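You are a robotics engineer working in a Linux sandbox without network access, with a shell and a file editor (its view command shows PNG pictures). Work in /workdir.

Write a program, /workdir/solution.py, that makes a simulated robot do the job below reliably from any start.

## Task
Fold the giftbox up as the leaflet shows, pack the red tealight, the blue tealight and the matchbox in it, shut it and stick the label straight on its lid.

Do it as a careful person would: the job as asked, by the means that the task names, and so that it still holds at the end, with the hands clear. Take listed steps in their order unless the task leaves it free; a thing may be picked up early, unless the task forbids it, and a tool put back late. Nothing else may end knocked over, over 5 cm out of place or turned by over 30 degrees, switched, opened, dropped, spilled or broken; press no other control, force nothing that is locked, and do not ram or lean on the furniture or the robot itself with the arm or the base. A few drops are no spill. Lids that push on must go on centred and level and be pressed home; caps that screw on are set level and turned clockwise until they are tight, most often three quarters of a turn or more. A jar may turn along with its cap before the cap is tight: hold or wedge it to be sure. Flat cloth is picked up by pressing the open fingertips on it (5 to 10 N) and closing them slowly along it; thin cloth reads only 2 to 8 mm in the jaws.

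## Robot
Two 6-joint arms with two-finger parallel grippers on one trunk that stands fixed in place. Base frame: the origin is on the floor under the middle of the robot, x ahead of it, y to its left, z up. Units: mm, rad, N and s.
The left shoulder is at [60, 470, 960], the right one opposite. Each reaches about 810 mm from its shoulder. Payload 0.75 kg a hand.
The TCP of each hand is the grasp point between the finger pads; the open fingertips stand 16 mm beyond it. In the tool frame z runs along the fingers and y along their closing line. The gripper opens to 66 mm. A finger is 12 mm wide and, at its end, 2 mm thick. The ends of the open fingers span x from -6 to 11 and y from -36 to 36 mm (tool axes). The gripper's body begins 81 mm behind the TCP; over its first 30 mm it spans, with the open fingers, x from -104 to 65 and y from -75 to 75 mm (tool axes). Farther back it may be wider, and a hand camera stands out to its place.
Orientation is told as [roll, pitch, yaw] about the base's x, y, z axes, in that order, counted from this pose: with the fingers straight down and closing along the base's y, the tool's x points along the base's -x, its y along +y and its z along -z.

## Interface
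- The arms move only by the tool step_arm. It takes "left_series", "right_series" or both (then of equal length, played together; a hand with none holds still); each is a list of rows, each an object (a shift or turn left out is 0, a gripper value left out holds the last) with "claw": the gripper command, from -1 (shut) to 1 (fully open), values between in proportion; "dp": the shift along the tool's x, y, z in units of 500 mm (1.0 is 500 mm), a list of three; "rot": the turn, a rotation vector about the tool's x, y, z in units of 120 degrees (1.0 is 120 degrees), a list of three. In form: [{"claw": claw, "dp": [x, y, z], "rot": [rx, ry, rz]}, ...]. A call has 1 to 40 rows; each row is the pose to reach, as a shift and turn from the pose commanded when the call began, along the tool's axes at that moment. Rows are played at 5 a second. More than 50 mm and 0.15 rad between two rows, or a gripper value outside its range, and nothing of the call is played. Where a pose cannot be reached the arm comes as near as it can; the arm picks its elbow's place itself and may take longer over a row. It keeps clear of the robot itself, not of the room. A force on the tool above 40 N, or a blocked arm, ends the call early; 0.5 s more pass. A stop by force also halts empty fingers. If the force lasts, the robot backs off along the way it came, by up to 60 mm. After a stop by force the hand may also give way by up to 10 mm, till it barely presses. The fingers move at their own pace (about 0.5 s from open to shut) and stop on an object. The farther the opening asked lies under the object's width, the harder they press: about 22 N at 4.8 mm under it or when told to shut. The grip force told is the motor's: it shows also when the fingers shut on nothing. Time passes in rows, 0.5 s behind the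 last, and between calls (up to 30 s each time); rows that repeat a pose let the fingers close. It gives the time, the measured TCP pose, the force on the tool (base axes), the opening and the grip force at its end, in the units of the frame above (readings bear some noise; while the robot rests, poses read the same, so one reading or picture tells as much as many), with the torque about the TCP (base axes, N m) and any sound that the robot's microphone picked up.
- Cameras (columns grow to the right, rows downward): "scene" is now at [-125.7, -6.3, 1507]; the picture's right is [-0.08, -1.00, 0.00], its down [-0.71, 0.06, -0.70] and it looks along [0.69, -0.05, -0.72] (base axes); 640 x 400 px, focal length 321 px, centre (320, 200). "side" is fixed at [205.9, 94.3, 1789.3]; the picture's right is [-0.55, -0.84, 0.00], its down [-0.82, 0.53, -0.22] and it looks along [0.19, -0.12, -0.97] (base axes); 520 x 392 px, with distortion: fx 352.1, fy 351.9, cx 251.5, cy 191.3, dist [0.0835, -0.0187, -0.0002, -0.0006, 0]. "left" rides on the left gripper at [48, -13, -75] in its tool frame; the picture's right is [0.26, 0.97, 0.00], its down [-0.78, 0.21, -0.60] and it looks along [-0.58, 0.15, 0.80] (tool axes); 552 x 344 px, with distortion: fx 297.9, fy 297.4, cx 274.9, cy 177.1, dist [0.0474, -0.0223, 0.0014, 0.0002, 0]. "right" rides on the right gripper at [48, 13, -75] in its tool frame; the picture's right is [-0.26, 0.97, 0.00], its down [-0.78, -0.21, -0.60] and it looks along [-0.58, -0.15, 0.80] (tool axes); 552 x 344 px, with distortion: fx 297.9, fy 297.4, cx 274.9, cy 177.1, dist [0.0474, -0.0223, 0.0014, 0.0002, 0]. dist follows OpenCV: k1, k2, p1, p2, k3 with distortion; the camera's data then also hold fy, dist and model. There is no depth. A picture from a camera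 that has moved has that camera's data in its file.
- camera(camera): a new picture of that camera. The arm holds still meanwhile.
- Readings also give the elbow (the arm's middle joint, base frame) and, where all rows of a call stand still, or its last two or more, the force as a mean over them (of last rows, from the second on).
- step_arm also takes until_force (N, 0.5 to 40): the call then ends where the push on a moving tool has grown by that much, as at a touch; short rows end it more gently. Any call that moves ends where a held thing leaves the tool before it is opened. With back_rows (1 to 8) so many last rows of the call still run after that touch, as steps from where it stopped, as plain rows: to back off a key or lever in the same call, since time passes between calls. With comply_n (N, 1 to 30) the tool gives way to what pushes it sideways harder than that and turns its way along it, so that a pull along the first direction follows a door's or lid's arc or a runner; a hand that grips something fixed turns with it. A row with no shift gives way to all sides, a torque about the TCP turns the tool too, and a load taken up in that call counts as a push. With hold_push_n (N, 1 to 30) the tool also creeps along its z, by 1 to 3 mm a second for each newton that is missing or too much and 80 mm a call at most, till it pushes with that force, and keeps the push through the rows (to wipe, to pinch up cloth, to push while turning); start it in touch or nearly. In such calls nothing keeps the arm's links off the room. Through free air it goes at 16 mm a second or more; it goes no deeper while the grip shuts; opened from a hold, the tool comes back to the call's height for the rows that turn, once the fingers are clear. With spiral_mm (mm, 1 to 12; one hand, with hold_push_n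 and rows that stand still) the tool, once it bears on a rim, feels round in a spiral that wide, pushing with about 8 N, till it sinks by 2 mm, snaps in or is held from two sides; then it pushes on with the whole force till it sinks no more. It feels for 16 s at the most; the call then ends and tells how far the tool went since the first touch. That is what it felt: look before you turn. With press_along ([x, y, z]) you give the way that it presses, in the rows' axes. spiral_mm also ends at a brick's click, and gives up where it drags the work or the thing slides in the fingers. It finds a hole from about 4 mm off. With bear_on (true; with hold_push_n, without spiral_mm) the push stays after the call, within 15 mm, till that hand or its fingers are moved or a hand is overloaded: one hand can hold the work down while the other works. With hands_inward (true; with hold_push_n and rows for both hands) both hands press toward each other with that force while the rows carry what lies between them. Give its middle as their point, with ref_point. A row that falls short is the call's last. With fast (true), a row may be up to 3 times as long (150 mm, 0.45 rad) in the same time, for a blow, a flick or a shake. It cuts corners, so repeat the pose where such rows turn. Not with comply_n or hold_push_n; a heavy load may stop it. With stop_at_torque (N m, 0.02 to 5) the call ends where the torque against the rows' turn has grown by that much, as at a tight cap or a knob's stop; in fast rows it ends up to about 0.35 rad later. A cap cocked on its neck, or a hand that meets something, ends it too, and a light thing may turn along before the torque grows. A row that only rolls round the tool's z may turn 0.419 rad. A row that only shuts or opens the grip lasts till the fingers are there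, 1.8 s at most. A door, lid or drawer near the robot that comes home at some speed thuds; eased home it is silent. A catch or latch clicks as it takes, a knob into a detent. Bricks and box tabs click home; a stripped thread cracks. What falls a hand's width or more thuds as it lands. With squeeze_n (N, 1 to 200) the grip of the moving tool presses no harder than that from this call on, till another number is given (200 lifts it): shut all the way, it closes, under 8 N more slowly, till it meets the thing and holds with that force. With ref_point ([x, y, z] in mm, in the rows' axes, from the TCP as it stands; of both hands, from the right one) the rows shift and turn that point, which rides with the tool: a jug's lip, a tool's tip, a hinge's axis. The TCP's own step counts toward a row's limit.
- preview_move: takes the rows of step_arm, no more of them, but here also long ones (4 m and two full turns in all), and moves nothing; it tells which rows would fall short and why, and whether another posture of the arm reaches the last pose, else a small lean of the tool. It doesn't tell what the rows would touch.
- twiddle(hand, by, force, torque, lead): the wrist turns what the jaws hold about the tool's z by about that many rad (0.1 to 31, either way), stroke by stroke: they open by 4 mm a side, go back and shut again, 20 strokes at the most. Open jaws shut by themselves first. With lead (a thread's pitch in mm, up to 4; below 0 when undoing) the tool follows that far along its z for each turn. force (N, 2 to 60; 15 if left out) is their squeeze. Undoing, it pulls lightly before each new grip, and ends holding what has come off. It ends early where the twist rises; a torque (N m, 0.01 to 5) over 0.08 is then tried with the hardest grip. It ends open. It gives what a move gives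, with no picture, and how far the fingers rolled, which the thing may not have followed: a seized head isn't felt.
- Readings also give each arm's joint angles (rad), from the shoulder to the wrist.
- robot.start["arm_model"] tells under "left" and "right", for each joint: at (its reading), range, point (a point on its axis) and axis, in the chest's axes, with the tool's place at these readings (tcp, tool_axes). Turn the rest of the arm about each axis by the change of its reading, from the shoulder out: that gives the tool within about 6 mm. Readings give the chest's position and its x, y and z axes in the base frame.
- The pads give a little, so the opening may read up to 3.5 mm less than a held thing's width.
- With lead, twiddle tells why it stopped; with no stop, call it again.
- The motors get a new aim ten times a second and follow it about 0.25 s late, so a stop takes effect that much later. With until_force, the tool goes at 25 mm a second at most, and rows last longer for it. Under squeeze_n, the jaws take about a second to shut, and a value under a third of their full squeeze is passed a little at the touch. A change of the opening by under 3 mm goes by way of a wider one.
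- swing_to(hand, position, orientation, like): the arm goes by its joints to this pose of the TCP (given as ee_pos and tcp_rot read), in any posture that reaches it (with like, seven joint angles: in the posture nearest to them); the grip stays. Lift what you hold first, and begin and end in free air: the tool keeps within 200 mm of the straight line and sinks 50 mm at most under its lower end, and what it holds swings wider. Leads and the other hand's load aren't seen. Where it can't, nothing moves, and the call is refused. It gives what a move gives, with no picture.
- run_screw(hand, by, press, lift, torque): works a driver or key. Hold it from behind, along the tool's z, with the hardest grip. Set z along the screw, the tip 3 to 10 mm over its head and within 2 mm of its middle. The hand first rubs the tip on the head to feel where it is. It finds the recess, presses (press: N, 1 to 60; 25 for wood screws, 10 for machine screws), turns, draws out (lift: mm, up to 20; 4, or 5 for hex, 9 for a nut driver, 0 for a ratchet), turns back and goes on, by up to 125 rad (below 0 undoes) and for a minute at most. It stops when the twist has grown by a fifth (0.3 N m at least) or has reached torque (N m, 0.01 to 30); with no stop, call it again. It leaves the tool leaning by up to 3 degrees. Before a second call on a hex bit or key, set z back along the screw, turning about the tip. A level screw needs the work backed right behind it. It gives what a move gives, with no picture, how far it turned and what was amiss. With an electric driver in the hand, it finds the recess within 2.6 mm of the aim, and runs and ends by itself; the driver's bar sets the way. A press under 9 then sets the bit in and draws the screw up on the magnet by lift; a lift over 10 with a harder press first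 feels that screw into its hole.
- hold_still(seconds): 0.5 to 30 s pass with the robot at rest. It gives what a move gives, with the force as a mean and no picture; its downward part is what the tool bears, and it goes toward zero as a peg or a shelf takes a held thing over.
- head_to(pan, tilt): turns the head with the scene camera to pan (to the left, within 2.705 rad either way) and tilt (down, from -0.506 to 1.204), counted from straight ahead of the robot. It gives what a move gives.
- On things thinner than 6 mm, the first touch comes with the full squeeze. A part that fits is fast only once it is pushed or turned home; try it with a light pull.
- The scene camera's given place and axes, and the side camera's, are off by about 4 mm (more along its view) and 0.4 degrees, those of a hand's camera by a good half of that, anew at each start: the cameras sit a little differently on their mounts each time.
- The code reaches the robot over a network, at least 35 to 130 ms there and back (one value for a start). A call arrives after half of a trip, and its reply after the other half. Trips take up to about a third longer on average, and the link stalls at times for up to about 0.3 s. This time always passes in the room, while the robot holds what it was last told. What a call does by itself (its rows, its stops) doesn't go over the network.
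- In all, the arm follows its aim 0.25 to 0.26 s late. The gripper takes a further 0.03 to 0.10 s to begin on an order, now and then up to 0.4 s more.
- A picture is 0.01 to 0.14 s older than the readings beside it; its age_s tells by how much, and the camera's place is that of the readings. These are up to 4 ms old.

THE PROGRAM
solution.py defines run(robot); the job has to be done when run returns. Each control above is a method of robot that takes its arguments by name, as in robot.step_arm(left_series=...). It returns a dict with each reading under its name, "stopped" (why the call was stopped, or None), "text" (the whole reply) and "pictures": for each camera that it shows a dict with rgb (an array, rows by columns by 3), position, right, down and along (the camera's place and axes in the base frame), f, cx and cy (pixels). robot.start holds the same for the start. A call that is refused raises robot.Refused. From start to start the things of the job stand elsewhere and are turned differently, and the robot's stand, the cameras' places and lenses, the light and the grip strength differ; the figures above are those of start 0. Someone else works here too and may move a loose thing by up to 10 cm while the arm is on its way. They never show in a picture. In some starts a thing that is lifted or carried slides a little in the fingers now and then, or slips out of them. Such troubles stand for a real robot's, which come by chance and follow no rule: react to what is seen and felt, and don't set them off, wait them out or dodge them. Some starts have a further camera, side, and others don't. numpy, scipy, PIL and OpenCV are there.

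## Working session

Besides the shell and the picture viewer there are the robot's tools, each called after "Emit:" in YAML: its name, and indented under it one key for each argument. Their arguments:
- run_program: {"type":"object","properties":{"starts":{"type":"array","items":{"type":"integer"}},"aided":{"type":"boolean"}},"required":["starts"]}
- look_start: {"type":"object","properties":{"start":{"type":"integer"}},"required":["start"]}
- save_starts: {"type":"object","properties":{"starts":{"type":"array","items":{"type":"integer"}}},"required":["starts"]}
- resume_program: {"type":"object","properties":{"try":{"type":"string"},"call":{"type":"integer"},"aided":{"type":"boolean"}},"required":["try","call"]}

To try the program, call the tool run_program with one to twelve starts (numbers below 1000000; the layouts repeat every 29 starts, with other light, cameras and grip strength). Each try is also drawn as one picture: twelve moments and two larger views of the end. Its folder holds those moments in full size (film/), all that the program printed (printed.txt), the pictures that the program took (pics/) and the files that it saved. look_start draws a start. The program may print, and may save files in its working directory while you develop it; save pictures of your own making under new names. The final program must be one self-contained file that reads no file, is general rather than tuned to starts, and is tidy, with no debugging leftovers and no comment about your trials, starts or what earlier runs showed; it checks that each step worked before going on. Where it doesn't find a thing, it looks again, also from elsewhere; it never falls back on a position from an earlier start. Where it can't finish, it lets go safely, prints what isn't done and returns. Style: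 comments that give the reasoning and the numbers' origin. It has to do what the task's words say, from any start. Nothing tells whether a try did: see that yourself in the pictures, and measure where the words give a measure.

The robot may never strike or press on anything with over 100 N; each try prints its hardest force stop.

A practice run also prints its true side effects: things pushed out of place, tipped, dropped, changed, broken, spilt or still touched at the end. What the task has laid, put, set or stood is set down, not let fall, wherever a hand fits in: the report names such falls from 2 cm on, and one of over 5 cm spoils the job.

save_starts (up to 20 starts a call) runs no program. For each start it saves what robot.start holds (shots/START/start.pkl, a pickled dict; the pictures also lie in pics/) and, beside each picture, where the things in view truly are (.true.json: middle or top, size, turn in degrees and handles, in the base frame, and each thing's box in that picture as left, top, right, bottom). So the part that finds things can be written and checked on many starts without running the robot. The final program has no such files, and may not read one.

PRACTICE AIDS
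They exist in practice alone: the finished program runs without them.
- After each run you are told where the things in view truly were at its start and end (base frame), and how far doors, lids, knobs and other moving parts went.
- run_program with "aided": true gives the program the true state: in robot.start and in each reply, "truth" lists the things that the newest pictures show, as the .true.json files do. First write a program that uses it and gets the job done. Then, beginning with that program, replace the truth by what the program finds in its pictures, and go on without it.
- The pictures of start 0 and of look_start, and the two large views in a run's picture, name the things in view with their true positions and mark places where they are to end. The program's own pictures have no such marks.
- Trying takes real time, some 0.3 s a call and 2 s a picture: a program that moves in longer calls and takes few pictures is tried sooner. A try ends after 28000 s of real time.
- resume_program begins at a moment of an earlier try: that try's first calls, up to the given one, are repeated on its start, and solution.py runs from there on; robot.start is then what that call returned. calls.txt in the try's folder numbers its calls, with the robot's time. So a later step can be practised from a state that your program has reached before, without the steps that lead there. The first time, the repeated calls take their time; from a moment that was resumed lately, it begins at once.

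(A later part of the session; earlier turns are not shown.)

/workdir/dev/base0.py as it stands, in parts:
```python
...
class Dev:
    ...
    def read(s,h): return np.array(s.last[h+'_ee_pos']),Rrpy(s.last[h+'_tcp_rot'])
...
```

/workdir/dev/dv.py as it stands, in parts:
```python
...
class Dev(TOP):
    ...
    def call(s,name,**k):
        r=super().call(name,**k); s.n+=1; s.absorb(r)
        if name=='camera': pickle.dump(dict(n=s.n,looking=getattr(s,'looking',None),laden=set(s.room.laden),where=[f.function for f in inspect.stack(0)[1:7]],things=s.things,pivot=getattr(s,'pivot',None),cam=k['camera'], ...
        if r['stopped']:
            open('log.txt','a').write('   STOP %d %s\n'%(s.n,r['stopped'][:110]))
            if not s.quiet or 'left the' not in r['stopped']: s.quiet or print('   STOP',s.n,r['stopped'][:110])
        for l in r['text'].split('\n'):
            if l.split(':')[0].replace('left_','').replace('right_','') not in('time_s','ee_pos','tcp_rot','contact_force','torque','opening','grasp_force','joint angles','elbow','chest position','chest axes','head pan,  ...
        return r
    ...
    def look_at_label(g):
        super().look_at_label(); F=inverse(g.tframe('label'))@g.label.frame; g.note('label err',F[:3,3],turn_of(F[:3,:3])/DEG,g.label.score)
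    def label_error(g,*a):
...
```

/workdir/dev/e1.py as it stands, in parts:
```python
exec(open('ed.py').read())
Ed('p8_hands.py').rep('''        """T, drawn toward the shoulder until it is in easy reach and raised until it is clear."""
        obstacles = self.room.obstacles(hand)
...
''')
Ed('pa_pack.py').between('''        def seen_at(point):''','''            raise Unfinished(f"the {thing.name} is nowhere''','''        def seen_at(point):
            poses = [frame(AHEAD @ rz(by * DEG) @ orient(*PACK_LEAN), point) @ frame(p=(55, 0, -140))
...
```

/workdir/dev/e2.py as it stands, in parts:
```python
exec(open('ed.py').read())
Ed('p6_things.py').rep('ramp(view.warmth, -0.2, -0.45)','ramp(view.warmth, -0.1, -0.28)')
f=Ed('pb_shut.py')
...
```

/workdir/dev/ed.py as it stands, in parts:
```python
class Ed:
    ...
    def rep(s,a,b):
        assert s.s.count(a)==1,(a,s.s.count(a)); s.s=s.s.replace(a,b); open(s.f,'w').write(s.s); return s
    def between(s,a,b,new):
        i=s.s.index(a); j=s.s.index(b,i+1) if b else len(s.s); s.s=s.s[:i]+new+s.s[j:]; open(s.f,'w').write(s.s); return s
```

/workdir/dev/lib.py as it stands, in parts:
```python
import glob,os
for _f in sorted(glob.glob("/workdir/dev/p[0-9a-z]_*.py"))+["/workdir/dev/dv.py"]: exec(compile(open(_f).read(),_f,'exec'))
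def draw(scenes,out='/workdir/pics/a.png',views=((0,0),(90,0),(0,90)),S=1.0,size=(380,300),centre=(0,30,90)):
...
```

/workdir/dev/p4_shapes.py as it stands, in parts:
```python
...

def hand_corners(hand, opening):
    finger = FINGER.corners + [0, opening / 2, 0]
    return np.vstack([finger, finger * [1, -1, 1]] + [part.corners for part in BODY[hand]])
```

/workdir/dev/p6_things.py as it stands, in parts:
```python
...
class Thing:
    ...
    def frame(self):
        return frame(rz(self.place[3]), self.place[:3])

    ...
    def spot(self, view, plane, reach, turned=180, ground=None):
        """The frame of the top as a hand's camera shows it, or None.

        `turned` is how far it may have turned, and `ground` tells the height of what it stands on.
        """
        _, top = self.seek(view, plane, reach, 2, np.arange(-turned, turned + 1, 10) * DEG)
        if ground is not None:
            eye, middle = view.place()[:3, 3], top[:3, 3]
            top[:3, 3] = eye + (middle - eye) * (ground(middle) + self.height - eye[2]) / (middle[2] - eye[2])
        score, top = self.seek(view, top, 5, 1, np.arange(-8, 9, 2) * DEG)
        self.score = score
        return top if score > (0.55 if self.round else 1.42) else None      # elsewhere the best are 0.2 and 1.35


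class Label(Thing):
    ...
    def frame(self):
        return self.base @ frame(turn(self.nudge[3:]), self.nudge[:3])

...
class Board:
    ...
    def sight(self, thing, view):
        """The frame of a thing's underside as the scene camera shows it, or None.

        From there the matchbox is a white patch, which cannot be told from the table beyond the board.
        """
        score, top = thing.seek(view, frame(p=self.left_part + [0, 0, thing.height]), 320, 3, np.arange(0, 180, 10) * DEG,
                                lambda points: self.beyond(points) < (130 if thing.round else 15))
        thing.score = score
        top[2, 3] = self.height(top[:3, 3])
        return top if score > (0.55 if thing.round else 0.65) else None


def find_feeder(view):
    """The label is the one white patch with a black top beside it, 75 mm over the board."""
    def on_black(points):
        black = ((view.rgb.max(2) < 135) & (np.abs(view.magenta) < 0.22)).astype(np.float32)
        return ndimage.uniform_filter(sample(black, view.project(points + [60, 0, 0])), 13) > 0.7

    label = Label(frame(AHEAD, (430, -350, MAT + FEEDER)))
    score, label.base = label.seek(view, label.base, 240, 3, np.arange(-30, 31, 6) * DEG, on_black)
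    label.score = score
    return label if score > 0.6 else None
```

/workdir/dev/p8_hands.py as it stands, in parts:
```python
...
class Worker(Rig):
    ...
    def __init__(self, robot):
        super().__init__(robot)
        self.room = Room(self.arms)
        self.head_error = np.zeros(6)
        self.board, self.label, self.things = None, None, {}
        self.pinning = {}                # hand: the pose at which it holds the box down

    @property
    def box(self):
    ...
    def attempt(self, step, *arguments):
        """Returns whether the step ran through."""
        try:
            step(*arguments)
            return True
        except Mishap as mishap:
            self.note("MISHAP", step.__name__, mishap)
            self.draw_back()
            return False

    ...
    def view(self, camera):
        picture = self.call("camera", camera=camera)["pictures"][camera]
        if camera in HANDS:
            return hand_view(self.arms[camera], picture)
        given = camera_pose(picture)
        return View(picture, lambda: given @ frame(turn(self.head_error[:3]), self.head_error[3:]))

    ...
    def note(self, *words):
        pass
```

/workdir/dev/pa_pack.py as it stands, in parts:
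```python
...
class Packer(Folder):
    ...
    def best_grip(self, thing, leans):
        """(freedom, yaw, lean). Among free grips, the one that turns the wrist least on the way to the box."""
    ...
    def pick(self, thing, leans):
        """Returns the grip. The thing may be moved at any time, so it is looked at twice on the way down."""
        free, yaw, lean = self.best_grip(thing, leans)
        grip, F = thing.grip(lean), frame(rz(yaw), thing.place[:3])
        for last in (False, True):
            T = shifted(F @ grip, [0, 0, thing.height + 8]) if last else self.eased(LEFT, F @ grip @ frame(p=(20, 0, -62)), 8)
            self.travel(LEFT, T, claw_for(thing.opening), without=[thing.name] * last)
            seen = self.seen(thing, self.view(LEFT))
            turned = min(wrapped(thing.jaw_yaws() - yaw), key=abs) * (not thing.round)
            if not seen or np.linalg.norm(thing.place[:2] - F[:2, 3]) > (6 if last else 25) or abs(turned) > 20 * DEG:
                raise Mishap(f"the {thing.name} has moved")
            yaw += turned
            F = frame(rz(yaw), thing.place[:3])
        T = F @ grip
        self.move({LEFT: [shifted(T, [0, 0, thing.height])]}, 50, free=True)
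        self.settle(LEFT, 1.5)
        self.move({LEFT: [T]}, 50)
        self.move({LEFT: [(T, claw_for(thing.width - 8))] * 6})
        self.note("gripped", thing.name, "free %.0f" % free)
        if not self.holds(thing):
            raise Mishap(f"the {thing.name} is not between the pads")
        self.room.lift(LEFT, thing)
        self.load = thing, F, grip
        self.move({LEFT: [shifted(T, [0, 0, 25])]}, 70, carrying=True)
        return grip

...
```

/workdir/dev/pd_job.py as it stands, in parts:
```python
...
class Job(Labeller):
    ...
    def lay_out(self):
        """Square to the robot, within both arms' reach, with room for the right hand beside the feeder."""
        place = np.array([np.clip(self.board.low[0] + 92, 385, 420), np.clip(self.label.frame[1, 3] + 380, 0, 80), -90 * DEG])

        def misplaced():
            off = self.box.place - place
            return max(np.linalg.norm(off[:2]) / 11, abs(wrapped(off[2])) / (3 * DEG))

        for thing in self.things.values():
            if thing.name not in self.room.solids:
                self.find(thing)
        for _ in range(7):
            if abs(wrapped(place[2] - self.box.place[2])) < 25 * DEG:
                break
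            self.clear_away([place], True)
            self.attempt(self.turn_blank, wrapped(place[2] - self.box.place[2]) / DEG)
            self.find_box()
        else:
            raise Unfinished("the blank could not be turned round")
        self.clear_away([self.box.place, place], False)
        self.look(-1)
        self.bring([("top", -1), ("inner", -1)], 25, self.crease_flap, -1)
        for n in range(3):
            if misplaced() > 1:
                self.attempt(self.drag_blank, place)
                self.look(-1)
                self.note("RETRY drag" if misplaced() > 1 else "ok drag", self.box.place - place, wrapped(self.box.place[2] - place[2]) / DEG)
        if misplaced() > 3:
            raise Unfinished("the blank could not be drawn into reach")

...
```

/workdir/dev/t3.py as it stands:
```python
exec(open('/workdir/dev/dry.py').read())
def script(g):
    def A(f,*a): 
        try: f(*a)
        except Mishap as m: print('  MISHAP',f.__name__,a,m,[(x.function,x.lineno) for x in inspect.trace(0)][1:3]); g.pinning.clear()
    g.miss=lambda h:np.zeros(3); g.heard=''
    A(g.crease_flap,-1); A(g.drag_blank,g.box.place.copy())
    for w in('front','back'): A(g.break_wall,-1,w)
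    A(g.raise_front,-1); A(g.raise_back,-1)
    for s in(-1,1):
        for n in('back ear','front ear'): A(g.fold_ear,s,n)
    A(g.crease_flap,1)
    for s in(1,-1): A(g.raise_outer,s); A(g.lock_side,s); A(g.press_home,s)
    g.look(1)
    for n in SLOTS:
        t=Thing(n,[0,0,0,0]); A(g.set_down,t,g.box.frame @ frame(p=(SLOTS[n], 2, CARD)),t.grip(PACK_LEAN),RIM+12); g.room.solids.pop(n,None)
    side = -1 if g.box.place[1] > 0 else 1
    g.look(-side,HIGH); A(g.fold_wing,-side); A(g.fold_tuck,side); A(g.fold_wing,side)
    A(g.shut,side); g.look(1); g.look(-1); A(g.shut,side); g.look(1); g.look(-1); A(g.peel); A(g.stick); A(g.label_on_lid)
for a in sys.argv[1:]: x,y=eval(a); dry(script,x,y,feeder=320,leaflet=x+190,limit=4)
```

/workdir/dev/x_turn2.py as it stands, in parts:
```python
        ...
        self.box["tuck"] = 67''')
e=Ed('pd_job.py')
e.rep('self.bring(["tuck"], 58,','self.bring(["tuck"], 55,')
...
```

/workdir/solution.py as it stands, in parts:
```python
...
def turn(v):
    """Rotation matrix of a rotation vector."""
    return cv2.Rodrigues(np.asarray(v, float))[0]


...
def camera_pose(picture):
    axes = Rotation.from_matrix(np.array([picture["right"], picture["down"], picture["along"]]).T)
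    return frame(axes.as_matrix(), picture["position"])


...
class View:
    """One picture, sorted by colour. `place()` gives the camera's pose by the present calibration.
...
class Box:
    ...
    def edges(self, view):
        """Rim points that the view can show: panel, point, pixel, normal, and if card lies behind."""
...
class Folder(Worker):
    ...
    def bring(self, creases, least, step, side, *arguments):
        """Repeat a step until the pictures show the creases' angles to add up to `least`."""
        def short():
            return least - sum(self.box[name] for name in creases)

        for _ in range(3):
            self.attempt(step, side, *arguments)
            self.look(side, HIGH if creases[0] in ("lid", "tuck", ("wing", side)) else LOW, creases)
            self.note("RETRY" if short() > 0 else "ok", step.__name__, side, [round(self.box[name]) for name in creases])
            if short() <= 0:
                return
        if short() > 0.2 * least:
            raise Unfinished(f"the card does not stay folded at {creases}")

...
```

```bash
cd /workdir/dev; cat > x_tidy.py <<'E'
exec(open('ed.py').read())
e=Ed('p4_shapes.py'); e.between('\n\ndef hand_corners',None,'')
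e=Ed('p6_things.py')
e.rep('        self.score = score\n        return top if score > (0.55 if self.round else 1.42) else None      # elsewhere the best are 0.2 and 1.35','        return top if score > (0.55 if self.round else 1.42) else None      # the bare table scores up to 1.35')
e.rep('        thing.score = score\n','').rep('    label.score = score\n','')
e=Ed('p8_hands.py')
e.rep('        self.head_error = np.zeros(6)\n','')
e.rep('''        given = camera_pose(picture)
        return View(picture, lambda: given @ frame(turn(self.head_error[:3]), self.head_error[3:]))''','''        return View(picture, lambda: camera_pose(picture))''')
e.rep("        self.pinning = {}                # hand: the pose at which it holds the box down\n","        self.pinning = {}                # hand: the pose at which it holds the box down\n        self.load = None                 # the thing last picked up, where it stood, and the grip on it\n")
e=Ed('pa_pack.py')
e.rep('free, yaw, lean = self.best_grip(thing, leans)','_, yaw, lean = self.best_grip(thing, leans)').rep('self.note("gripped", thing.name, "free %.0f" % free)','self.note("gripped", thing.name)')
e=Ed('pd_job.py'); e.rep('        for n in range(3):\n            if misplaced','        for _ in range(3):\n            if misplaced')
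e=Ed('dv.py'); e.rep("head=s.head_error,","head=np.zeros(6),").rep(",g.label.score)",")")
E
python3 x_tidy.py
python3 - <<'E'
s=open('/workdir/dev/p8_hands.py').read()
s=s.replace("        return View(picture, lambda: camera_pose(picture))","        pose = camera_pose(picture)\n        return View(picture, lambda: pose)")
open('/workdir/dev/p8_hands.py','w').write(s)
E
cat > head.txt <<'E'
"""Folds the giftbox, packs two tealights and a matchbox in it, shuts it and labels its lid.

The box is kept as a model: its place and the angle of every crease. Pictures are compared with
that model by their edges. On the flat blank this calibrates both arms, whose readings are off by
some degrees; later it shows whether a fold has stayed, and a fold that has not is made again.
All moves are planned as true poses, to which the arms' sag, friction and give are added.

Order of work, as in the leaflet: long walls, ears, side walls, then the things, wings, tuck, lid
and label. Units are mm, N and s; angles are in rad, except for creases and leans (degrees).
"""

E
cat > tail.txt <<'E'


def run(robot):
    undone = Job(robot).run()
    print(f"Not done: {undone}" if undone else "The giftbox is folded, packed, shut and labelled.")
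E
cat > final.py <<'E'
import ast,glob,re,sys
src=''.join(open(f).read() for f in sorted(glob.glob('/workdir/dev/p[0-9a-z]_*.py')))
lines=src.split('\n'); drop=set()
for n in ast.walk(ast.parse(src)):
    if isinstance(n,ast.Expr) and isinstance(n.value,ast.Call) and getattr(n.value.func,'attr','')=='note': drop|=set(range(n.lineno-1,n.end_lineno))
    if isinstance(n,ast.FunctionDef) and n.name=='note': drop|=set(range(n.lineno-2,n.end_lineno))
src='\n'.join(l for k,l in enumerate(lines) if k not in drop).replace('except Mishap as mishap:','except Mishap:')
src=open('/workdir/dev/head.txt').read()+src.rstrip('\n')+'\n'+open('/workdir/dev/tail.txt').read()
src=re.sub(r'\n{4,}','\n\n\n',src)
open('/workdir/solution.py','w').write(src); tree=ast.parse(src); compile(src,'s','exec')
words=re.findall(r'\w+',re.sub(r'#.*','',src))
for n in ast.walk(tree):
    if isinstance(n,(ast.FunctionDef,ast.ClassDef)) and words.count(n.name)<2 and not n.name.startswith('__'): print('unused',n.name)
    if isinstance(n,ast.FunctionDef):
        loads={m.id for m in ast.walk(n) if isinstance(m,ast.Name) and isinstance(m.ctx,ast.Load)}
        for m in ast.walk(n):
            if isinstance(m,ast.Name) and isinstance(m.ctx,ast.Store) and m.id not in loads and m.id!='_': print('unused local',n.name,m.id)
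        for a in n.args.args:
            if a.arg not in loads and a.arg!='self': print('unused arg',n.name,a.arg)
    if isinstance(n,ast.Attribute) and isinstance(n.ctx,ast.Store) and words.count(n.attr)<2: print('unused attr',n.attr)
for n in tree.body:
    if isinstance(n,ast.Assign):
        for m in ast.walk(n.targets[0]):
            if isinstance(m,ast.Name) and words.count(m.id)<2: print('unused const',m.id)
print(len(src.split('\n')),'lines; long:',[k+1 for k,l in enumerate(src.split('\n')) if len(l)>130])
E
python3 final.py; python3 t3.py 385,0 420,80; python3 final.py; cp ../solution.py ../final_a.py
```

```text
unused arg raise_front side
unused arg raise_back side
2327 lines; long: [945, 1974, 1982, 2161]
(385, 0) time 970 cpu 30 raise_front:293 l deck 3; set_down:108 l matchbox 2; set_down:108 l red tealight 2; set_down:102 l strain 4; set_down:103 l strain 3; set_down:105 l strain 3; set_down:108 l blue tealight 2; set_down:108 l strain 4; peel:59 r feeder -1; peel:60 r feeder -3; peel:63 r feeder -3; stick:95 r strain -25; stick:97 r strain -27; stick:106 r strain -28; stick:108 r strain -29; stick:114 r strain -28; stick:116 r strain -28; stick:118 r strain -26
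(420, 80) time 974 cpu 39 hold_blank:214 r strain 5; break_wall:278 r strain -3; break_wall:285 r strain -3; raise_back:307 l strain 5; fold_ear:346 r strain 4; set_down:108 l matchbox 2; set_down:108 l red tealight 2; set_down:108 l blue tealight 2; peel:59 r feeder -1; peel:60 r feeder -3; peel:63 r feeder -3; stick:95 r strain -22; stick:97 r strain -24; stick:106 r strain -26; stick:108 r strain -28; stick:114 r strain -27; stick:116 r strain -28; stick:118 r strain -27
unused arg raise_front side
unused arg raise_back side
2327 lines; long: [945, 1974, 1982, 2161]
```

```bash
cd /workdir
sed -n 1,20p solution.py; tail -30 solution.py; grep -c note solution.py
```

```text
"""Folds the giftbox, packs two tealights and a matchbox in it, shuts it and labels its lid.

The box is kept as a model: its place and the angle of every crease. Pictures are compared with
that model by their edges. On the flat blank this calibrates both arms, whose readings are off by
some degrees; later it shows whether a fold has stayed, and a fold that has not is made again.
All moves are planned as true poses, to which the arms' sag, friction and give are added.

Order of work, as in the leaflet: long walls, ears, side walls, then the things, wings, tuck, lid
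and label. Units are mm, N and s; angles are in rad, except for creases and leans (degrees).
"""

import contextlib
import re

import cv2
import numpy as np
from scipy import ndimage
from scipy.spatial import ConvexHull
from scipy.spatial.transform import Rotation

            raise Unfinished("the label is not to be seen on the lid")
        if np.abs(error[0]).max() > 12 or abs(error[1]) > 8 * DEG:
            raise Unfinished("the label does not lie straight in its place")

    def let_go(self):
        """Whatever has happened, nothing stays in the hands and both go clear."""
        self.put_back()
        self.draw_back()
        for hand in HANDS:
            self.attempt(self.rest, hand)

    def run(self):
        """Returns what is not done."""
        steps = [(self.survey, "finding the things"), (self.lay_out, "laying out the blank"),
                 (self.raise_walls, "raising the walls"), (self.fold_ears, "folding the ears in"),
                 (self.fold_sides, "folding the side walls"), (self.pack_things, "packing"),
                 (self.shut_box, "shutting the box"), (self.label_box, "labelling")]
        try:
            while steps:
                steps[0][0]()
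                del steps[0]
        except (Unfinished, Mishap) as trouble:
            return f"{', '.join(name for _, name in steps)} ({trouble})"
        finally:
            self.let_go()


def run(robot):
    undone = Job(robot).run()
    print(f"Not done: {undone}" if undone else "The giftbox is folded, packed, shut and labelled.")
0
```

Emit:
run_program:
  starts: [2900,2909,2919,2920,2901,2905,2910,2912,2914,2916,2906,2924]

```text
start 2900: the program ran to its end; ended at 1611 s after 714 calls; force stops 0; side effects: none; picture: runs/102_start2900/film.png
truly, at the start (base frame, mm): giftbox middle [510.0, -13.0, 749.0], turned 98.0 degrees; red tealight middle [577.0, 289.0, 759.0], turned -107.0 degrees; giftbox inside top [506.0, -13.0, 750.0], turned 98.0 degrees; blue tealight middle [284.0, 236.0, 759.0], turned 162.0 degrees; matchbox middle [451.0, 372.0, 756.0], turned -134.0 degrees; label middle [443.0, -305.0, 823.0], turned -90.0 degrees; giftbox lid middle [373.0, -32.0, 749.0], turned to -0.0 degrees (shut 90.0, open 0.0); giftbox tuck flap middle [309.0, -41.0, 749.0], turned to -0.0 degrees (shut 90.0, open 0.0); giftbox back wall middle [441.0, -22.0, 749.0], turned to -0.0 degrees (shut 90.0, open 0.0); giftbox left lid wing middle [389.0, -155.0, 749.0], turned to 0.0 degrees (shut 90.0, open 0.0); green project board middle [454.0, 0.0, 744.0], turned -90.0 degrees; giftbox right lid wing middle [355.0, 91.0, 749.0], turned to 0.0 degrees (shut 90.0, open 0.0); giftbox left back ear middle [461.0, -154.0, 749.0], turned to 0.0 degrees (shut 90.0, open 0.0); giftbox right back ear middle [425.0, 109.0, 749.0], turned to 0.0 degrees (shut 90.0, open 0.0); giftbox left outer wall middle [529.0, -151.0, 749.0], turned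 to 0.0 degrees (shut 90.0, open 0.0); giftbox right inner wall middle [484.0, 176.0, 749.0], turned to -0.0 degrees (shut 90.0, open 0.0)
truly, at the end (base frame, mm): giftbox middle [403.0, 79.0, 749.0], turned -89.0 degrees; red tealight middle [408.0, 137.0, 761.0], turned -120.0 degrees; giftbox inside top [407.0, 79.0, 750.0], turned -89.0 degrees; blue tealight middle [406.0, 24.0, 761.0], turned 76.0 degrees; matchbox middle [407.0, 86.0, 758.0], turned -178.0 degrees; label middle [404.0, 60.0, 795.0], turned -87.0 degrees; giftbox left wall top middle [400.0, 192.0, 796.0], turned to 88.4 degrees (shut 90.0, open 0.0); label feeder middle [498.0, -304.0, 785.0], turned -90.0 degrees; giftbox left front ear middle [371.0, 192.0, 773.0], turned to 89.3 degrees (shut 90.0, open 0.0); giftbox left outer wall middle [400.0, 195.0, 773.0], turned to 89.4 degrees (shut 90.0, open 0.0); giftbox left inner wall middle [400.0, 190.0, 773.0], turned to 90.8 degrees (shut 90.0, open 0.0); giftbox left lid wing middle [400.0, 184.0, 777.0], turned to 97.8 degrees (shut 90.0, open 0.0); giftbox left back ear middle [426.0, 193.0, 770.0], turned to 89.4 degrees (shut 90.0, open 0.0); giftbox lid middle [403.0, 79.0, 794.0], turned to 91.0 degrees (shut 90.0, open 0.0); giftbox front wall middle [354.0, 77.0, 772.0], turned to 82.8 degrees (shut 90.0, open 0.0); giftbox tuck flap middle [359.0, 77.0, 771.0], turned to 88.3 degrees (shut 90.0, open 0.0)
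truly, parts that move: giftbox lid turns from 90 (shut) to 0 (open) degrees: -0 at the start, -2.5 to 91.1 on the way, 91 at the end; giftbox tuck flap turns from 90 (shut) to 0 (open) degrees: -0 at the start, -0 to 113.3 on the way, 88.3 at the end; giftbox back wall turns from 90 (shut) to 0 (open) degrees: -0 at the start, -0.1 to 153.9 on the way, 91.6 at the end; giftbox left lid wing turns from 90 (shut) to 0 (open) degrees: 0 at the start, 0 to 166 on the way, 97.8 at the end; giftbox right lid wing turns from 90 (shut) to 0 (open) degrees: 0 at the start, 0 to 161 on the way, 94.9 at the end; giftbox left back ear turns from 90 (shut) to 0 (open) degrees: 0 at the start, -34.5 to 146 on the way, 89.4 at the end; giftbox right back ear turns from 90 (shut) to 0 (open) degrees: 0 at the start, -34.5 to 144.1 on the way, 90 at the end; giftbox left outer wall turns from 90 (shut) to 0 (open) degrees: 0 at the start, 0 to 90.5 on the way, 89.4 at the end
The giftbox is folded, packed, shut and labelled.

start 2909: the program ran to its end; ended at 1351 s after 604 calls; force stops 0; side effects: none; picture: runs/102_start2909/film.png
truly, at the start (base frame, mm): giftbox middle [339.0, -50.0, 749.0], turned -90.0 degrees; red tealight middle [433.0, 285.0, 759.0], turned 2.0 degrees; giftbox inside top [343.0, -50.0, 750.0], turned -90.0 degrees; blue tealight middle [514.0, 196.0, 759.0], turned 60.0 degrees; matchbox middle [362.0, 318.0, 756.0], turned 107.0 degrees; label middle [393.0, -355.0, 823.0], turned -90.0 degrees; giftbox left inner wall middle [339.0, 141.0, 749.0], turned to -0.0 degrees (shut 90.0, open 0.0); giftbox left wall top middle [339.0, 115.0, 749.0], turned to -0.0 degrees (shut 90.0, open 0.0); giftbox left outer wall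 middle [339.0, 90.0, 749.0], turned to 0.0 degrees (shut 90.0, open 0.0); giftbox left back ear middle [407.0, 83.0, 749.0], turned to 0.0 degrees (shut 90.0, open 0.0); giftbox left front ear middle [271.0, 83.0, 749.0], turned to -0.0 degrees (shut 90.0, open 0.0); giftbox left lid wing middle [478.0, 75.0, 749.0], turned to 0.0 degrees (shut 90.0, open 0.0); giftbox right outer wall middle [339.0, -189.0, 749.0], turned to 0.0 degrees (shut 90.0, open 0.0); giftbox right front ear middle [271.0, -183.0, 749.0], turned to -0.0 degrees (shut 90.0, open 0.0); giftbox right wall top middle [339.0, -215.0, 749.0], turned to -0.0 degrees (shut 90.0, open 0.0); giftbox right back ear middle [407.0, -183.0, 749.0], turned to 0.0 degrees (shut 90.0, open 0.0)
truly, at the end (base frame, mm): giftbox middle [387.0, 32.0, 749.0], turned -87.0 degrees; red tealight middle [386.0, 91.0, 761.0], turned -26.0 degrees; giftbox inside top [391.0, 32.0, 750.0], turned -87.0 degrees; blue tealight middle [393.0, -24.0, 761.0], turned 14.0 degrees; matchbox middle [391.0, 32.0, 758.0], turned -178.0 degrees; label middle [387.0, 14.0, 795.0], turned -85.0 degrees; label feeder middle [447.0, -354.0, 785.0], turned -90.0 degrees; giftbox left wall top middle [381.0, 145.0, 796.0], turned to 92.0 degrees (shut 90.0, open 0.0); giftbox left front ear middle [352.0, 144.0, 773.0], turned to 89.3 degrees (shut 90.0, open 0.0); giftbox left outer wall middle [381.0, 148.0, 773.0], turned to 89.4 degrees (shut 90.0, open 0.0); giftbox left inner wall middle [382.0, 143.0, 773.0], turned to 87.1 degrees (shut 90.0, open 0.0); giftbox left lid wing middle [381.0, 137.0, 777.0], turned to 98.0 degrees (shut 90.0, open 0.0); giftbox left back ear middle [407.0, 147.0, 770.0], turned to 89.4 degrees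 (shut 90.0, open 0.0); giftbox right wall top middle [393.0, -82.0, 796.0], turned to 89.1 degrees (shut 90.0, open 0.0); giftbox right front ear middle [363.0, -83.0, 773.0], turned to 89.3 degrees (shut 90.0, open 0.0); giftbox right outer wall middle [393.0, -84.0, 773.0], turned to 89.4 degrees (shut 90.0, open 0.0)
truly, parts that move: giftbox left inner wall turns from 90 (shut) to 0 (open) degrees: -0 at the start, -0 to 109.1 on the way, 87.1 at the end; giftbox left wall top turns from 90 (shut) to 0 (open) degrees: -0 at the start, -0 to 97 on the way, 92 at the end; giftbox left outer wall turns from 90 (shut) to 0 (open) degrees: 0 at the start, 0 to 90.5 on the way, 89.4 at the end; giftbox left back ear turns from 90 (shut) to 0 (open) degrees: 0 at the start, -27.6 to 143.7 on the way, 89.4 at the end; giftbox left front ear turns from 90 (shut) to 0 (open) degrees: -0 at the start, -17.3 to 145.1 on the way, 89.3 at the end; giftbox left lid wing turns from 90 (shut) to 0 (open) degrees: 0 at the start, 0 to 166.1 on the way, 98 at the end; giftbox right outer wall turns from 90 (shut) to 0 (open) degrees: 0 at the start, -0.1 to 90.5 on the way, 89.4 at the end; giftbox right front ear turns from 90 (shut) to 0 (open) degrees: -0 at the start, -17.3 to 146.6 on the way, 89.3 at the end
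The giftbox is folded, packed, shut and labelled.

start 2919: the program ran to its end; ended at 1350 s after 626 calls; force stops 0; side effects: none; picture: runs/102_start2919/film.png
truly, at the start (base frame, mm): giftbox middle [387.0, -24.0, 749.0], turned -90.0 degrees; red tealight middle [369.0, 319.0, 759.0], turned -19.0 degrees; giftbox inside top [391.0, -24.0, 750.0], turned -90.0 degrees; blue tealight middle [584.0, 282.0, 759.0], turned -157.0 degrees; matchbox middle [343.0, 233.0, 756.0], turned -71.0 degrees; label middle [442.0, -329.0, 823.0], turned -90.0 degrees; giftbox front wall middle [318.0, -25.0, 749.0], turned to 0.0 degrees (shut 90.0, open 0.0); giftbox right front ear middle [320.0, -157.0, 749.0], turned to -0.0 degrees (shut 90.0, open 0.0); giftbox right outer wall middle [388.0, -164.0, 749.0], turned to 0.0 degrees (shut 90.0, open 0.0); giftbox right wall top middle [388.0, -190.0, 749.0], turned to -0.0 degrees (shut 90.0, open 0.0); giftbox back wall middle [457.0, -24.0, 749.0], turned to -0.0 degrees (shut 90.0, open 0.0); giftbox right back ear middle [455.0, -157.0, 749.0], turned to 0.0 degrees (shut 90.0, open 0.0); giftbox right inner wall middle [388.0, -215.0, 749.0], turned to -0.0 degrees (shut 90.0, open 0.0); green project board middle [452.0, -24.0, 744.0], turned -90.0 degrees; giftbox lid middle [525.0, -24.0, 749.0], turned to -0.0 degrees (shut 90.0, open 0.0); giftbox right lid wing middle [527.0, -149.0, 749.0], turned to 0.0 degrees (shut 90.0, open 0.0)
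truly, at the end (base frame, mm): giftbox middle [382.0, 52.0, 749.0], turned -87.0 degrees; red tealight middle [381.0, 109.0, 761.0], turned -106.0 degrees; giftbox inside top [386.0, 52.0, 750.0], turned -87.0 degrees; blue tealight middle [387.0, -3.0, 761.0], turned 174.0 degrees; matchbox middle [387.0, 54.0, 758.0], turned 1.0 degrees; label middle [385.0, 34.0, 795.0], turned -87.0 degrees; label feeder middle [495.0, -328.0, 785.0], turned -90.0 degrees; giftbox left wall top middle [377.0, 166.0, 796.0], turned to 89.3 degrees (shut 90.0, open 0.0); giftbox left front ear middle [348.0, 164.0, 773.0], turned to 89.3 degrees (shut 90.0, open 0.0); giftbox left outer wall middle [377.0, 168.0, 773.0], turned to 89.4 degrees (shut 90.0, open 0.0); giftbox left inner wall middle [377.0, 163.0, 773.0], turned to 89.8 degrees (shut 90.0, open 0.0); giftbox left lid wing middle [376.0, 157.0, 777.0], turned to 98.5 degrees (shut 90.0, open 0.0); giftbox left back ear middle [403.0, 167.0, 770.0], turned to 89.4 degrees (shut 90.0, open 0.0); giftbox right wall top middle [387.0, -61.0, 796.0], turned to 91.5 degrees (shut 90.0, open 0.0); giftbox right front ear middle [358.0, -63.0, 773.0], turned to 89.3 degrees (shut 90.0, open 0.0); giftbox right outer wall middle [387.0, -64.0, 773.0], turned to 89.4 degrees (shut 90.0, open 0.0)
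truly, parts that move: giftbox front wall turns from 90 (shut) to 0 (open) degrees: 0 at the start, 0 to 150.3 on the way, 83.5 at the end; giftbox right front ear turns from 90 (shut) to 0 (open) degrees: -0 at the start, -30.3 to 147 on the way, 89.3 at the end; giftbox right outer wall turns from 90 (shut) to 0 (open) degrees: 0 at the start, 0 to 90.5 on the way, 89.4 at the end; giftbox right wall top turns from 90 (shut) to 0 (open) degrees: -0 at the start, -0.6 to 99.7 on the way, 91.5 at the end; giftbox back wall turns from 90 (shut) to 0 (open) degrees: -0 at the start, -0.1 to 92.2 on the way, 91.6 at the end; giftbox right back ear turns from 90 (shut) to 0 (open) degrees: 0 at the start, -24.3 to 141.2 on the way, 90 at the end; giftbox right inner wall turns from 90 (shut) to 0 (open) degrees: -0 at the start, -0 to 104.5 on the way, 87.6 at the end; giftbox lid turns from 90 (shut) to 0 (open) degrees: -0 at the start, -2.7 to 91.1 on the way, 91 at the end
The giftbox is folded, packed, shut and labelled.

start 2920: the program ran to its end; ended at 1366 s after 652 calls; force stops 0; side effects: none; picture: runs/102_start2920/film.png
truly, at the start (base frame, mm): giftbox middle [389.0, 0.0, 749.0], turned -90.0 degrees; red tealight middle [377.0, 319.0, 759.0], turned 55.0 degrees; giftbox inside top [393.0, 0.0, 750.0], turned -90.0 degrees; blue tealight middle [604.0, 211.0, 759.0], turned 171.0 degrees; matchbox middle [555.0, 383.0, 756.0], turned 59.0 degrees; label middle [443.0, -305.0, 823.0], turned -90.0 degrees; giftbox left inner wall middle [389.0, 190.0, 749.0], turned to -0.0 degrees (shut 90.0, open 0.0); giftbox right front ear middle [321.0, -133.0, 749.0], turned to -0.0 degrees (shut 90.0, open 0.0); giftbox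 front wall middle [320.0, 0.0, 749.0], turned to 0.0 degrees (shut 90.0, open 0.0); giftbox left wall top middle [389.0, 165.0, 749.0], turned to -0.0 degrees (shut 90.0, open 0.0); giftbox right outer wall middle [389.0, -139.0, 749.0], turned to 0.0 degrees (shut 90.0, open 0.0); giftbox left outer wall middle [389.0, 139.0, 749.0], turned to 0.0 degrees (shut 90.0, open 0.0); giftbox left back ear middle [457.0, 133.0, 749.0], turned to 0.0 degrees (shut 90.0, open 0.0); giftbox right wall top middle [389.0, -165.0, 749.0], turned to -0.0 degrees (shut 90.0, open 0.0); giftbox right inner wall middle [389.0, -190.0, 749.0], turned to -0.0 degrees (shut 90.0, open 0.0); giftbox left lid wing middle [528.0, 124.0, 749.0], turned to 0.0 degrees (shut 90.0, open 0.0)
truly, at the end (base frame, mm): giftbox middle [397.0, 86.0, 749.0], turned -88.0 degrees; red tealight middle [396.0, 143.0, 761.0], turned -17.0 degrees; giftbox inside top [401.0, 86.0, 750.0], turned -88.0 degrees; blue tealight middle [401.0, 31.0, 761.0], turned 52.0 degrees; matchbox middle [402.0, 88.0, 758.0], turned 2.0 degrees; label middle [399.0, 66.0, 795.0], turned -86.0 degrees; giftbox left wall top middle [392.0, 200.0, 796.0], turned to 89.4 degrees (shut 90.0, open 0.0); label feeder middle [497.0, -303.0, 785.0], turned -90.0 degrees; giftbox left front ear middle [363.0, 198.0, 773.0], turned to 89.3 degrees (shut 90.0, open 0.0); giftbox left outer wall middle [392.0, 202.0, 773.0], turned to 89.4 degrees (shut 90.0, open 0.0); giftbox left inner wall middle [392.0, 197.0, 773.0], turned to 89.7 degrees (shut 90.0, open 0.0); giftbox left lid wing middle [391.0, 190.0, 777.0], turned to 101.3 degrees (shut 90.0, open 0.0); giftbox left back ear middle [418.0, 201.0, 770.0], turned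 to 89.4 degrees (shut 90.0, open 0.0); giftbox lid middle [397.0, 86.0, 794.0], turned to 91.0 degrees (shut 90.0, open 0.0); giftbox front wall middle [348.0, 84.0, 772.0], turned to 83.0 degrees (shut 90.0, open 0.0); giftbox tuck flap middle [352.0, 84.0, 771.0], turned to 88.3 degrees (shut 90.0, open 0.0)
truly, parts that move: giftbox left inner wall turns from 90 (shut) to 0 (open) degrees: -0 at the start, -0 to 105.6 on the way, 89.7 at the end; giftbox right front ear turns from 90 (shut) to 0 (open) degrees: -0 at the start, -27.7 to 149.5 on the way, 89.3 at the end; giftbox front wall turns from 90 (shut) to 0 (open) degrees: 0 at the start, 0 to 149.2 on the way, 83 at the end; giftbox left wall top turns from 90 (shut) to 0 (open) degrees: -0 at the start, -0 to 96.8 on the way, 89.4 at the end; giftbox right outer wall turns from 90 (shut) to 0 (open) degrees: 0 at the start, -0.1 to 90.5 on the way, 89.4 at the end; giftbox left outer wall turns from 90 (shut) to 0 (open) degrees: 0 at the start, 0 to 90.5 on the way, 89.4 at the end; giftbox left back ear turns from 90 (shut) to 0 (open) degrees: 0 at the start, -27.9 to 144.8 on the way, 89.4 at the end; giftbox right wall top turns from 90 (shut) to 0 (open) degrees: -0 at the start, -0.7 to 99.5 on the way, 90.5 at the end
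The giftbox is folded, packed, shut and labelled.

start 2901: the program ran to its end; ended at 1346 s after 614 calls; force stops 0; side effects: none; picture: runs/102_start2901/film.png
truly, at the start (base frame, mm): giftbox middle [323.0, 53.0, 749.0], turned -96.0 degrees; red tealight middle [361.0, 357.0, 759.0], turned -160.0 degrees; giftbox inside top [327.0, 53.0, 750.0], turned -96.0 degrees; blue tealight middle [469.0, 260.0, 759.0], turned -169.0 degrees; matchbox middle [556.0, 298.0, 756.0], turned 178.0 degrees; label middle [396.0, -327.0, 823.0], turned -90.0 degrees; giftbox right back ear middle [377.0, -86.0, 749.0], turned to 0.0 degrees (shut 90.0, open 0.0); giftbox right outer wall middle [309.0, -86.0, 749.0], turned to 0.0 degrees (shut 90.0, open 0.0); giftbox right wall top middle [307.0, -111.0, 749.0], turned to -0.0 degrees (shut 90.0, open 0.0); green project board middle [407.0, -22.0, 744.0], turned -90.0 degrees; giftbox right inner wall middle [304.0, -136.0, 749.0], turned to -0.0 degrees (shut 90.0, open 0.0); giftbox right lid wing middle [449.0, -84.0, 749.0], turned to 0.0 degrees (shut 90.0, open 0.0); giftbox back wall middle [392.0, 46.0, 749.0], turned to -0.0 degrees (shut 90.0, open 0.0); giftbox right front ear middle [243.0, -72.0, 749.0], turned to -0.0 degrees (shut 90.0, open 0.0); giftbox lid middle [460.0, 40.0, 749.0], turned to -0.0 degrees (shut 90.0, open 0.0); giftbox front wall middle [254.0, 60.0, 749.0], turned to 0.0 degrees (shut 90.0, open 0.0)
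truly, at the end (base frame, mm): giftbox middle [391.0, 49.0, 749.0], turned -91.0 degrees; red tealight middle [395.0, 105.0, 761.0], turned 124.0 degrees; giftbox inside top [395.0, 49.0, 750.0], turned -91.0 degrees; blue tealight middle [391.0, -8.0, 761.0], turned 144.0 degrees; matchbox middle [393.0, 48.0, 758.0], turned 179.0 degrees; label middle [392.0, 30.0, 795.0], turned -89.0 degrees; label feeder middle [448.0, -327.0, 785.0], turned -90.0 degrees; giftbox left wall top middle [392.0, 163.0, 796.0], turned to 88.0 degrees (shut 90.0, open 0.0); giftbox left front ear middle [363.0, 163.0, 773.0], turned to 89.3 degrees (shut 90.0, open 0.0); giftbox left outer wall middle [392.0, 165.0, 773.0], turned to 89.4 degrees (shut 90.0, open 0.0); giftbox left inner wall middle [392.0, 160.0, 773.0], turned to 91.1 degrees (shut 90.0, open 0.0); giftbox left lid wing middle [392.0, 153.0, 777.0], turned to 100.9 degrees (shut 90.0, open 0.0); giftbox left back ear middle [419.0, 162.0, 770.0], turned to 89.4 degrees (shut 90.0, open 0.0); giftbox right wall top middle [389.0, -65.0, 796.0], turned to 88.5 degrees (shut 90.0, open 0.0); giftbox lid middle [391.0, 49.0, 794.0], turned to 91.6 degrees (shut 90.0, open 0.0); giftbox right front ear middle [359.0, -64.0, 773.0], turned to 89.3 degrees (shut 90.0, open 0.0)
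truly, parts that move: giftbox right back ear turns from 90 (shut) to 0 (open) degrees: 0 at the start, -25.5 to 144.2 on the way, 89.4 at the end; giftbox right outer wall turns from 90 (shut) to 0 (open) degrees: 0 at the start, 0 to 90.5 on the way, 89.4 at the end; giftbox right wall top turns from 90 (shut) to 0 (open) degrees: -0 at the start, -0.7 to 99.5 on the way, 88.5 at the end; giftbox right inner wall turns from 90 (shut) to 0 (open) degrees: -0 at the start, -0 to 105.4 on the way, 90.6 at the end; giftbox right lid wing turns from 90 (shut) to 0 (open) degrees: 0 at the start, 0 to 162.1 on the way, 95.4 at the end; giftbox back wall turns from 90 (shut) to 0 (open) degrees: -0 at the start, -0.3 to 144.8 on the way, 91.1 at the end; giftbox right front ear turns from 90 (shut) to 0 (open) degrees: -0 at the start, -21.8 to 146 on the way, 89.3 at the end; giftbox lid turns from 90 (shut) to 0 (open) degrees: -0 at the start, -3.2 to 91.6 on the way, 91.6 at the end
The giftbox is folded, packed, shut and labelled.

start 2905: the program ran to its end; ended at 1332 s after 612 calls; force stops 0; side effects: none; picture: runs/102_start2905/film.png
truly, at the start (base frame, mm): giftbox middle [437.0, 17.0, 749.0], turned -91.0 degrees; red tealight middle [632.0, 395.0, 759.0], turned 90.0 degrees; giftbox inside top [441.0, 17.0, 750.0], turned -91.0 degrees; blue tealight middle [630.0, 224.0, 759.0], turned -165.0 degrees; matchbox middle [428.0, 375.0, 756.0], turned -52.0 degrees; label middle [487.0, -289.0, 823.0], turned -91.0 degrees; giftbox right front ear middle [367.0, -115.0, 749.0], turned to -0.0 degrees (shut 90.0, open 0.0); giftbox right outer wall middle [435.0, -122.0, 749.0], turned to 0.0 degrees (shut 90.0, open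 0.0); giftbox right wall top middle [435.0, -148.0, 749.0], turned to -0.0 degrees (shut 90.0, open 0.0); giftbox right inner wall middle [434.0, -173.0, 749.0], turned to -0.0 degrees (shut 90.0, open 0.0); giftbox front wall middle [368.0, 18.0, 749.0], turned to 0.0 degrees (shut 90.0, open 0.0); giftbox right back ear middle [503.0, -117.0, 749.0], turned to 0.0 degrees (shut 90.0, open 0.0); giftbox back wall middle [506.0, 16.0, 749.0], turned to -0.0 degrees (shut 90.0, open 0.0); green project board middle [502.0, 16.0, 744.0], turned -91.0 degrees; giftbox right lid wing middle [574.0, -109.0, 749.0], turned to 0.0 degrees (shut 90.0, open 0.0); label feeder middle [539.0, -289.0, 785.0], turned -91.0 degrees
truly, at the end (base frame, mm): giftbox middle [418.0, 87.0, 749.0], turned -85.0 degrees; red tealight middle [414.0, 145.0, 761.0], turned 50.0 degrees; giftbox inside top [422.0, 87.0, 750.0], turned -85.0 degrees; blue tealight middle [425.0, 30.0, 761.0], turned -162.0 degrees; matchbox middle [420.0, 87.0, 758.0], turned -174.0 degrees; label middle [421.0, 67.0, 795.0], turned -84.0 degrees; giftbox left wall top middle [408.0, 200.0, 796.0], turned to 91.6 degrees (shut 90.0, open 0.0); giftbox left front ear middle [379.0, 197.0, 773.0], turned to 89.3 degrees (shut 90.0, open 0.0); giftbox left outer wall middle [408.0, 202.0, 773.0], turned to 89.4 degrees (shut 90.0, open 0.0); giftbox left inner wall middle [408.0, 197.0, 773.0], turned to 87.6 degrees (shut 90.0, open 0.0); giftbox left lid wing middle [408.0, 191.0, 777.0], turned to 98.6 degrees (shut 90.0, open 0.0); giftbox left back ear middle [434.0, 202.0, 770.0], turned to 89.4 degrees (shut 90.0, open 0.0); label feeder middle [540.0, -288.0, 785.0], turned -91.0 degrees; giftbox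 lid middle [418.0, 87.0, 794.0], turned to 91.4 degrees (shut 90.0, open 0.0); giftbox front wall middle [370.0, 83.0, 772.0], turned to 84.1 degrees (shut 90.0, open 0.0); giftbox tuck flap middle [374.0, 83.0, 771.0], turned to 87.9 degrees (shut 90.0, open 0.0)
truly, parts that move: giftbox right front ear turns from 90 (shut) to 0 (open) degrees: -0 at the start, -19.7 to 143.9 on the way, 89.3 at the end; giftbox right outer wall turns from 90 (shut) to 0 (open) degrees: 0 at the start, 0 to 90.5 on the way, 89.4 at the end; giftbox right wall top turns from 90 (shut) to 0 (open) degrees: -0 at the start, -0.6 to 99.3 on the way, 94.6 at the end; giftbox right inner wall turns from 90 (shut) to 0 (open) degrees: -0 at the start, -0 to 101.5 on the way, 84.5 at the end; giftbox front wall turns from 90 (shut) to 0 (open) degrees: 0 at the start, -0.5 to 145.9 on the way, 84.1 at the end; giftbox right back ear turns from 90 (shut) to 0 (open) degrees: 0 at the start, -26.7 to 140.4 on the way, 89.4 at the end; giftbox back wall turns from 90 (shut) to 0 (open) degrees: -0 at the start, -0 to 92.2 on the way, 91.2 at the end; giftbox right lid wing turns from 90 (shut) to 0 (open) degrees: 0 at the start, 0 to 161.2 on the way, 93.3 at the end
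The giftbox is folded, packed, shut and labelled.

start 2910: the program ran to its end; ended at 1380 s after 615 calls; force stops 0; side effects: none; picture: runs/102_start2910/film.png
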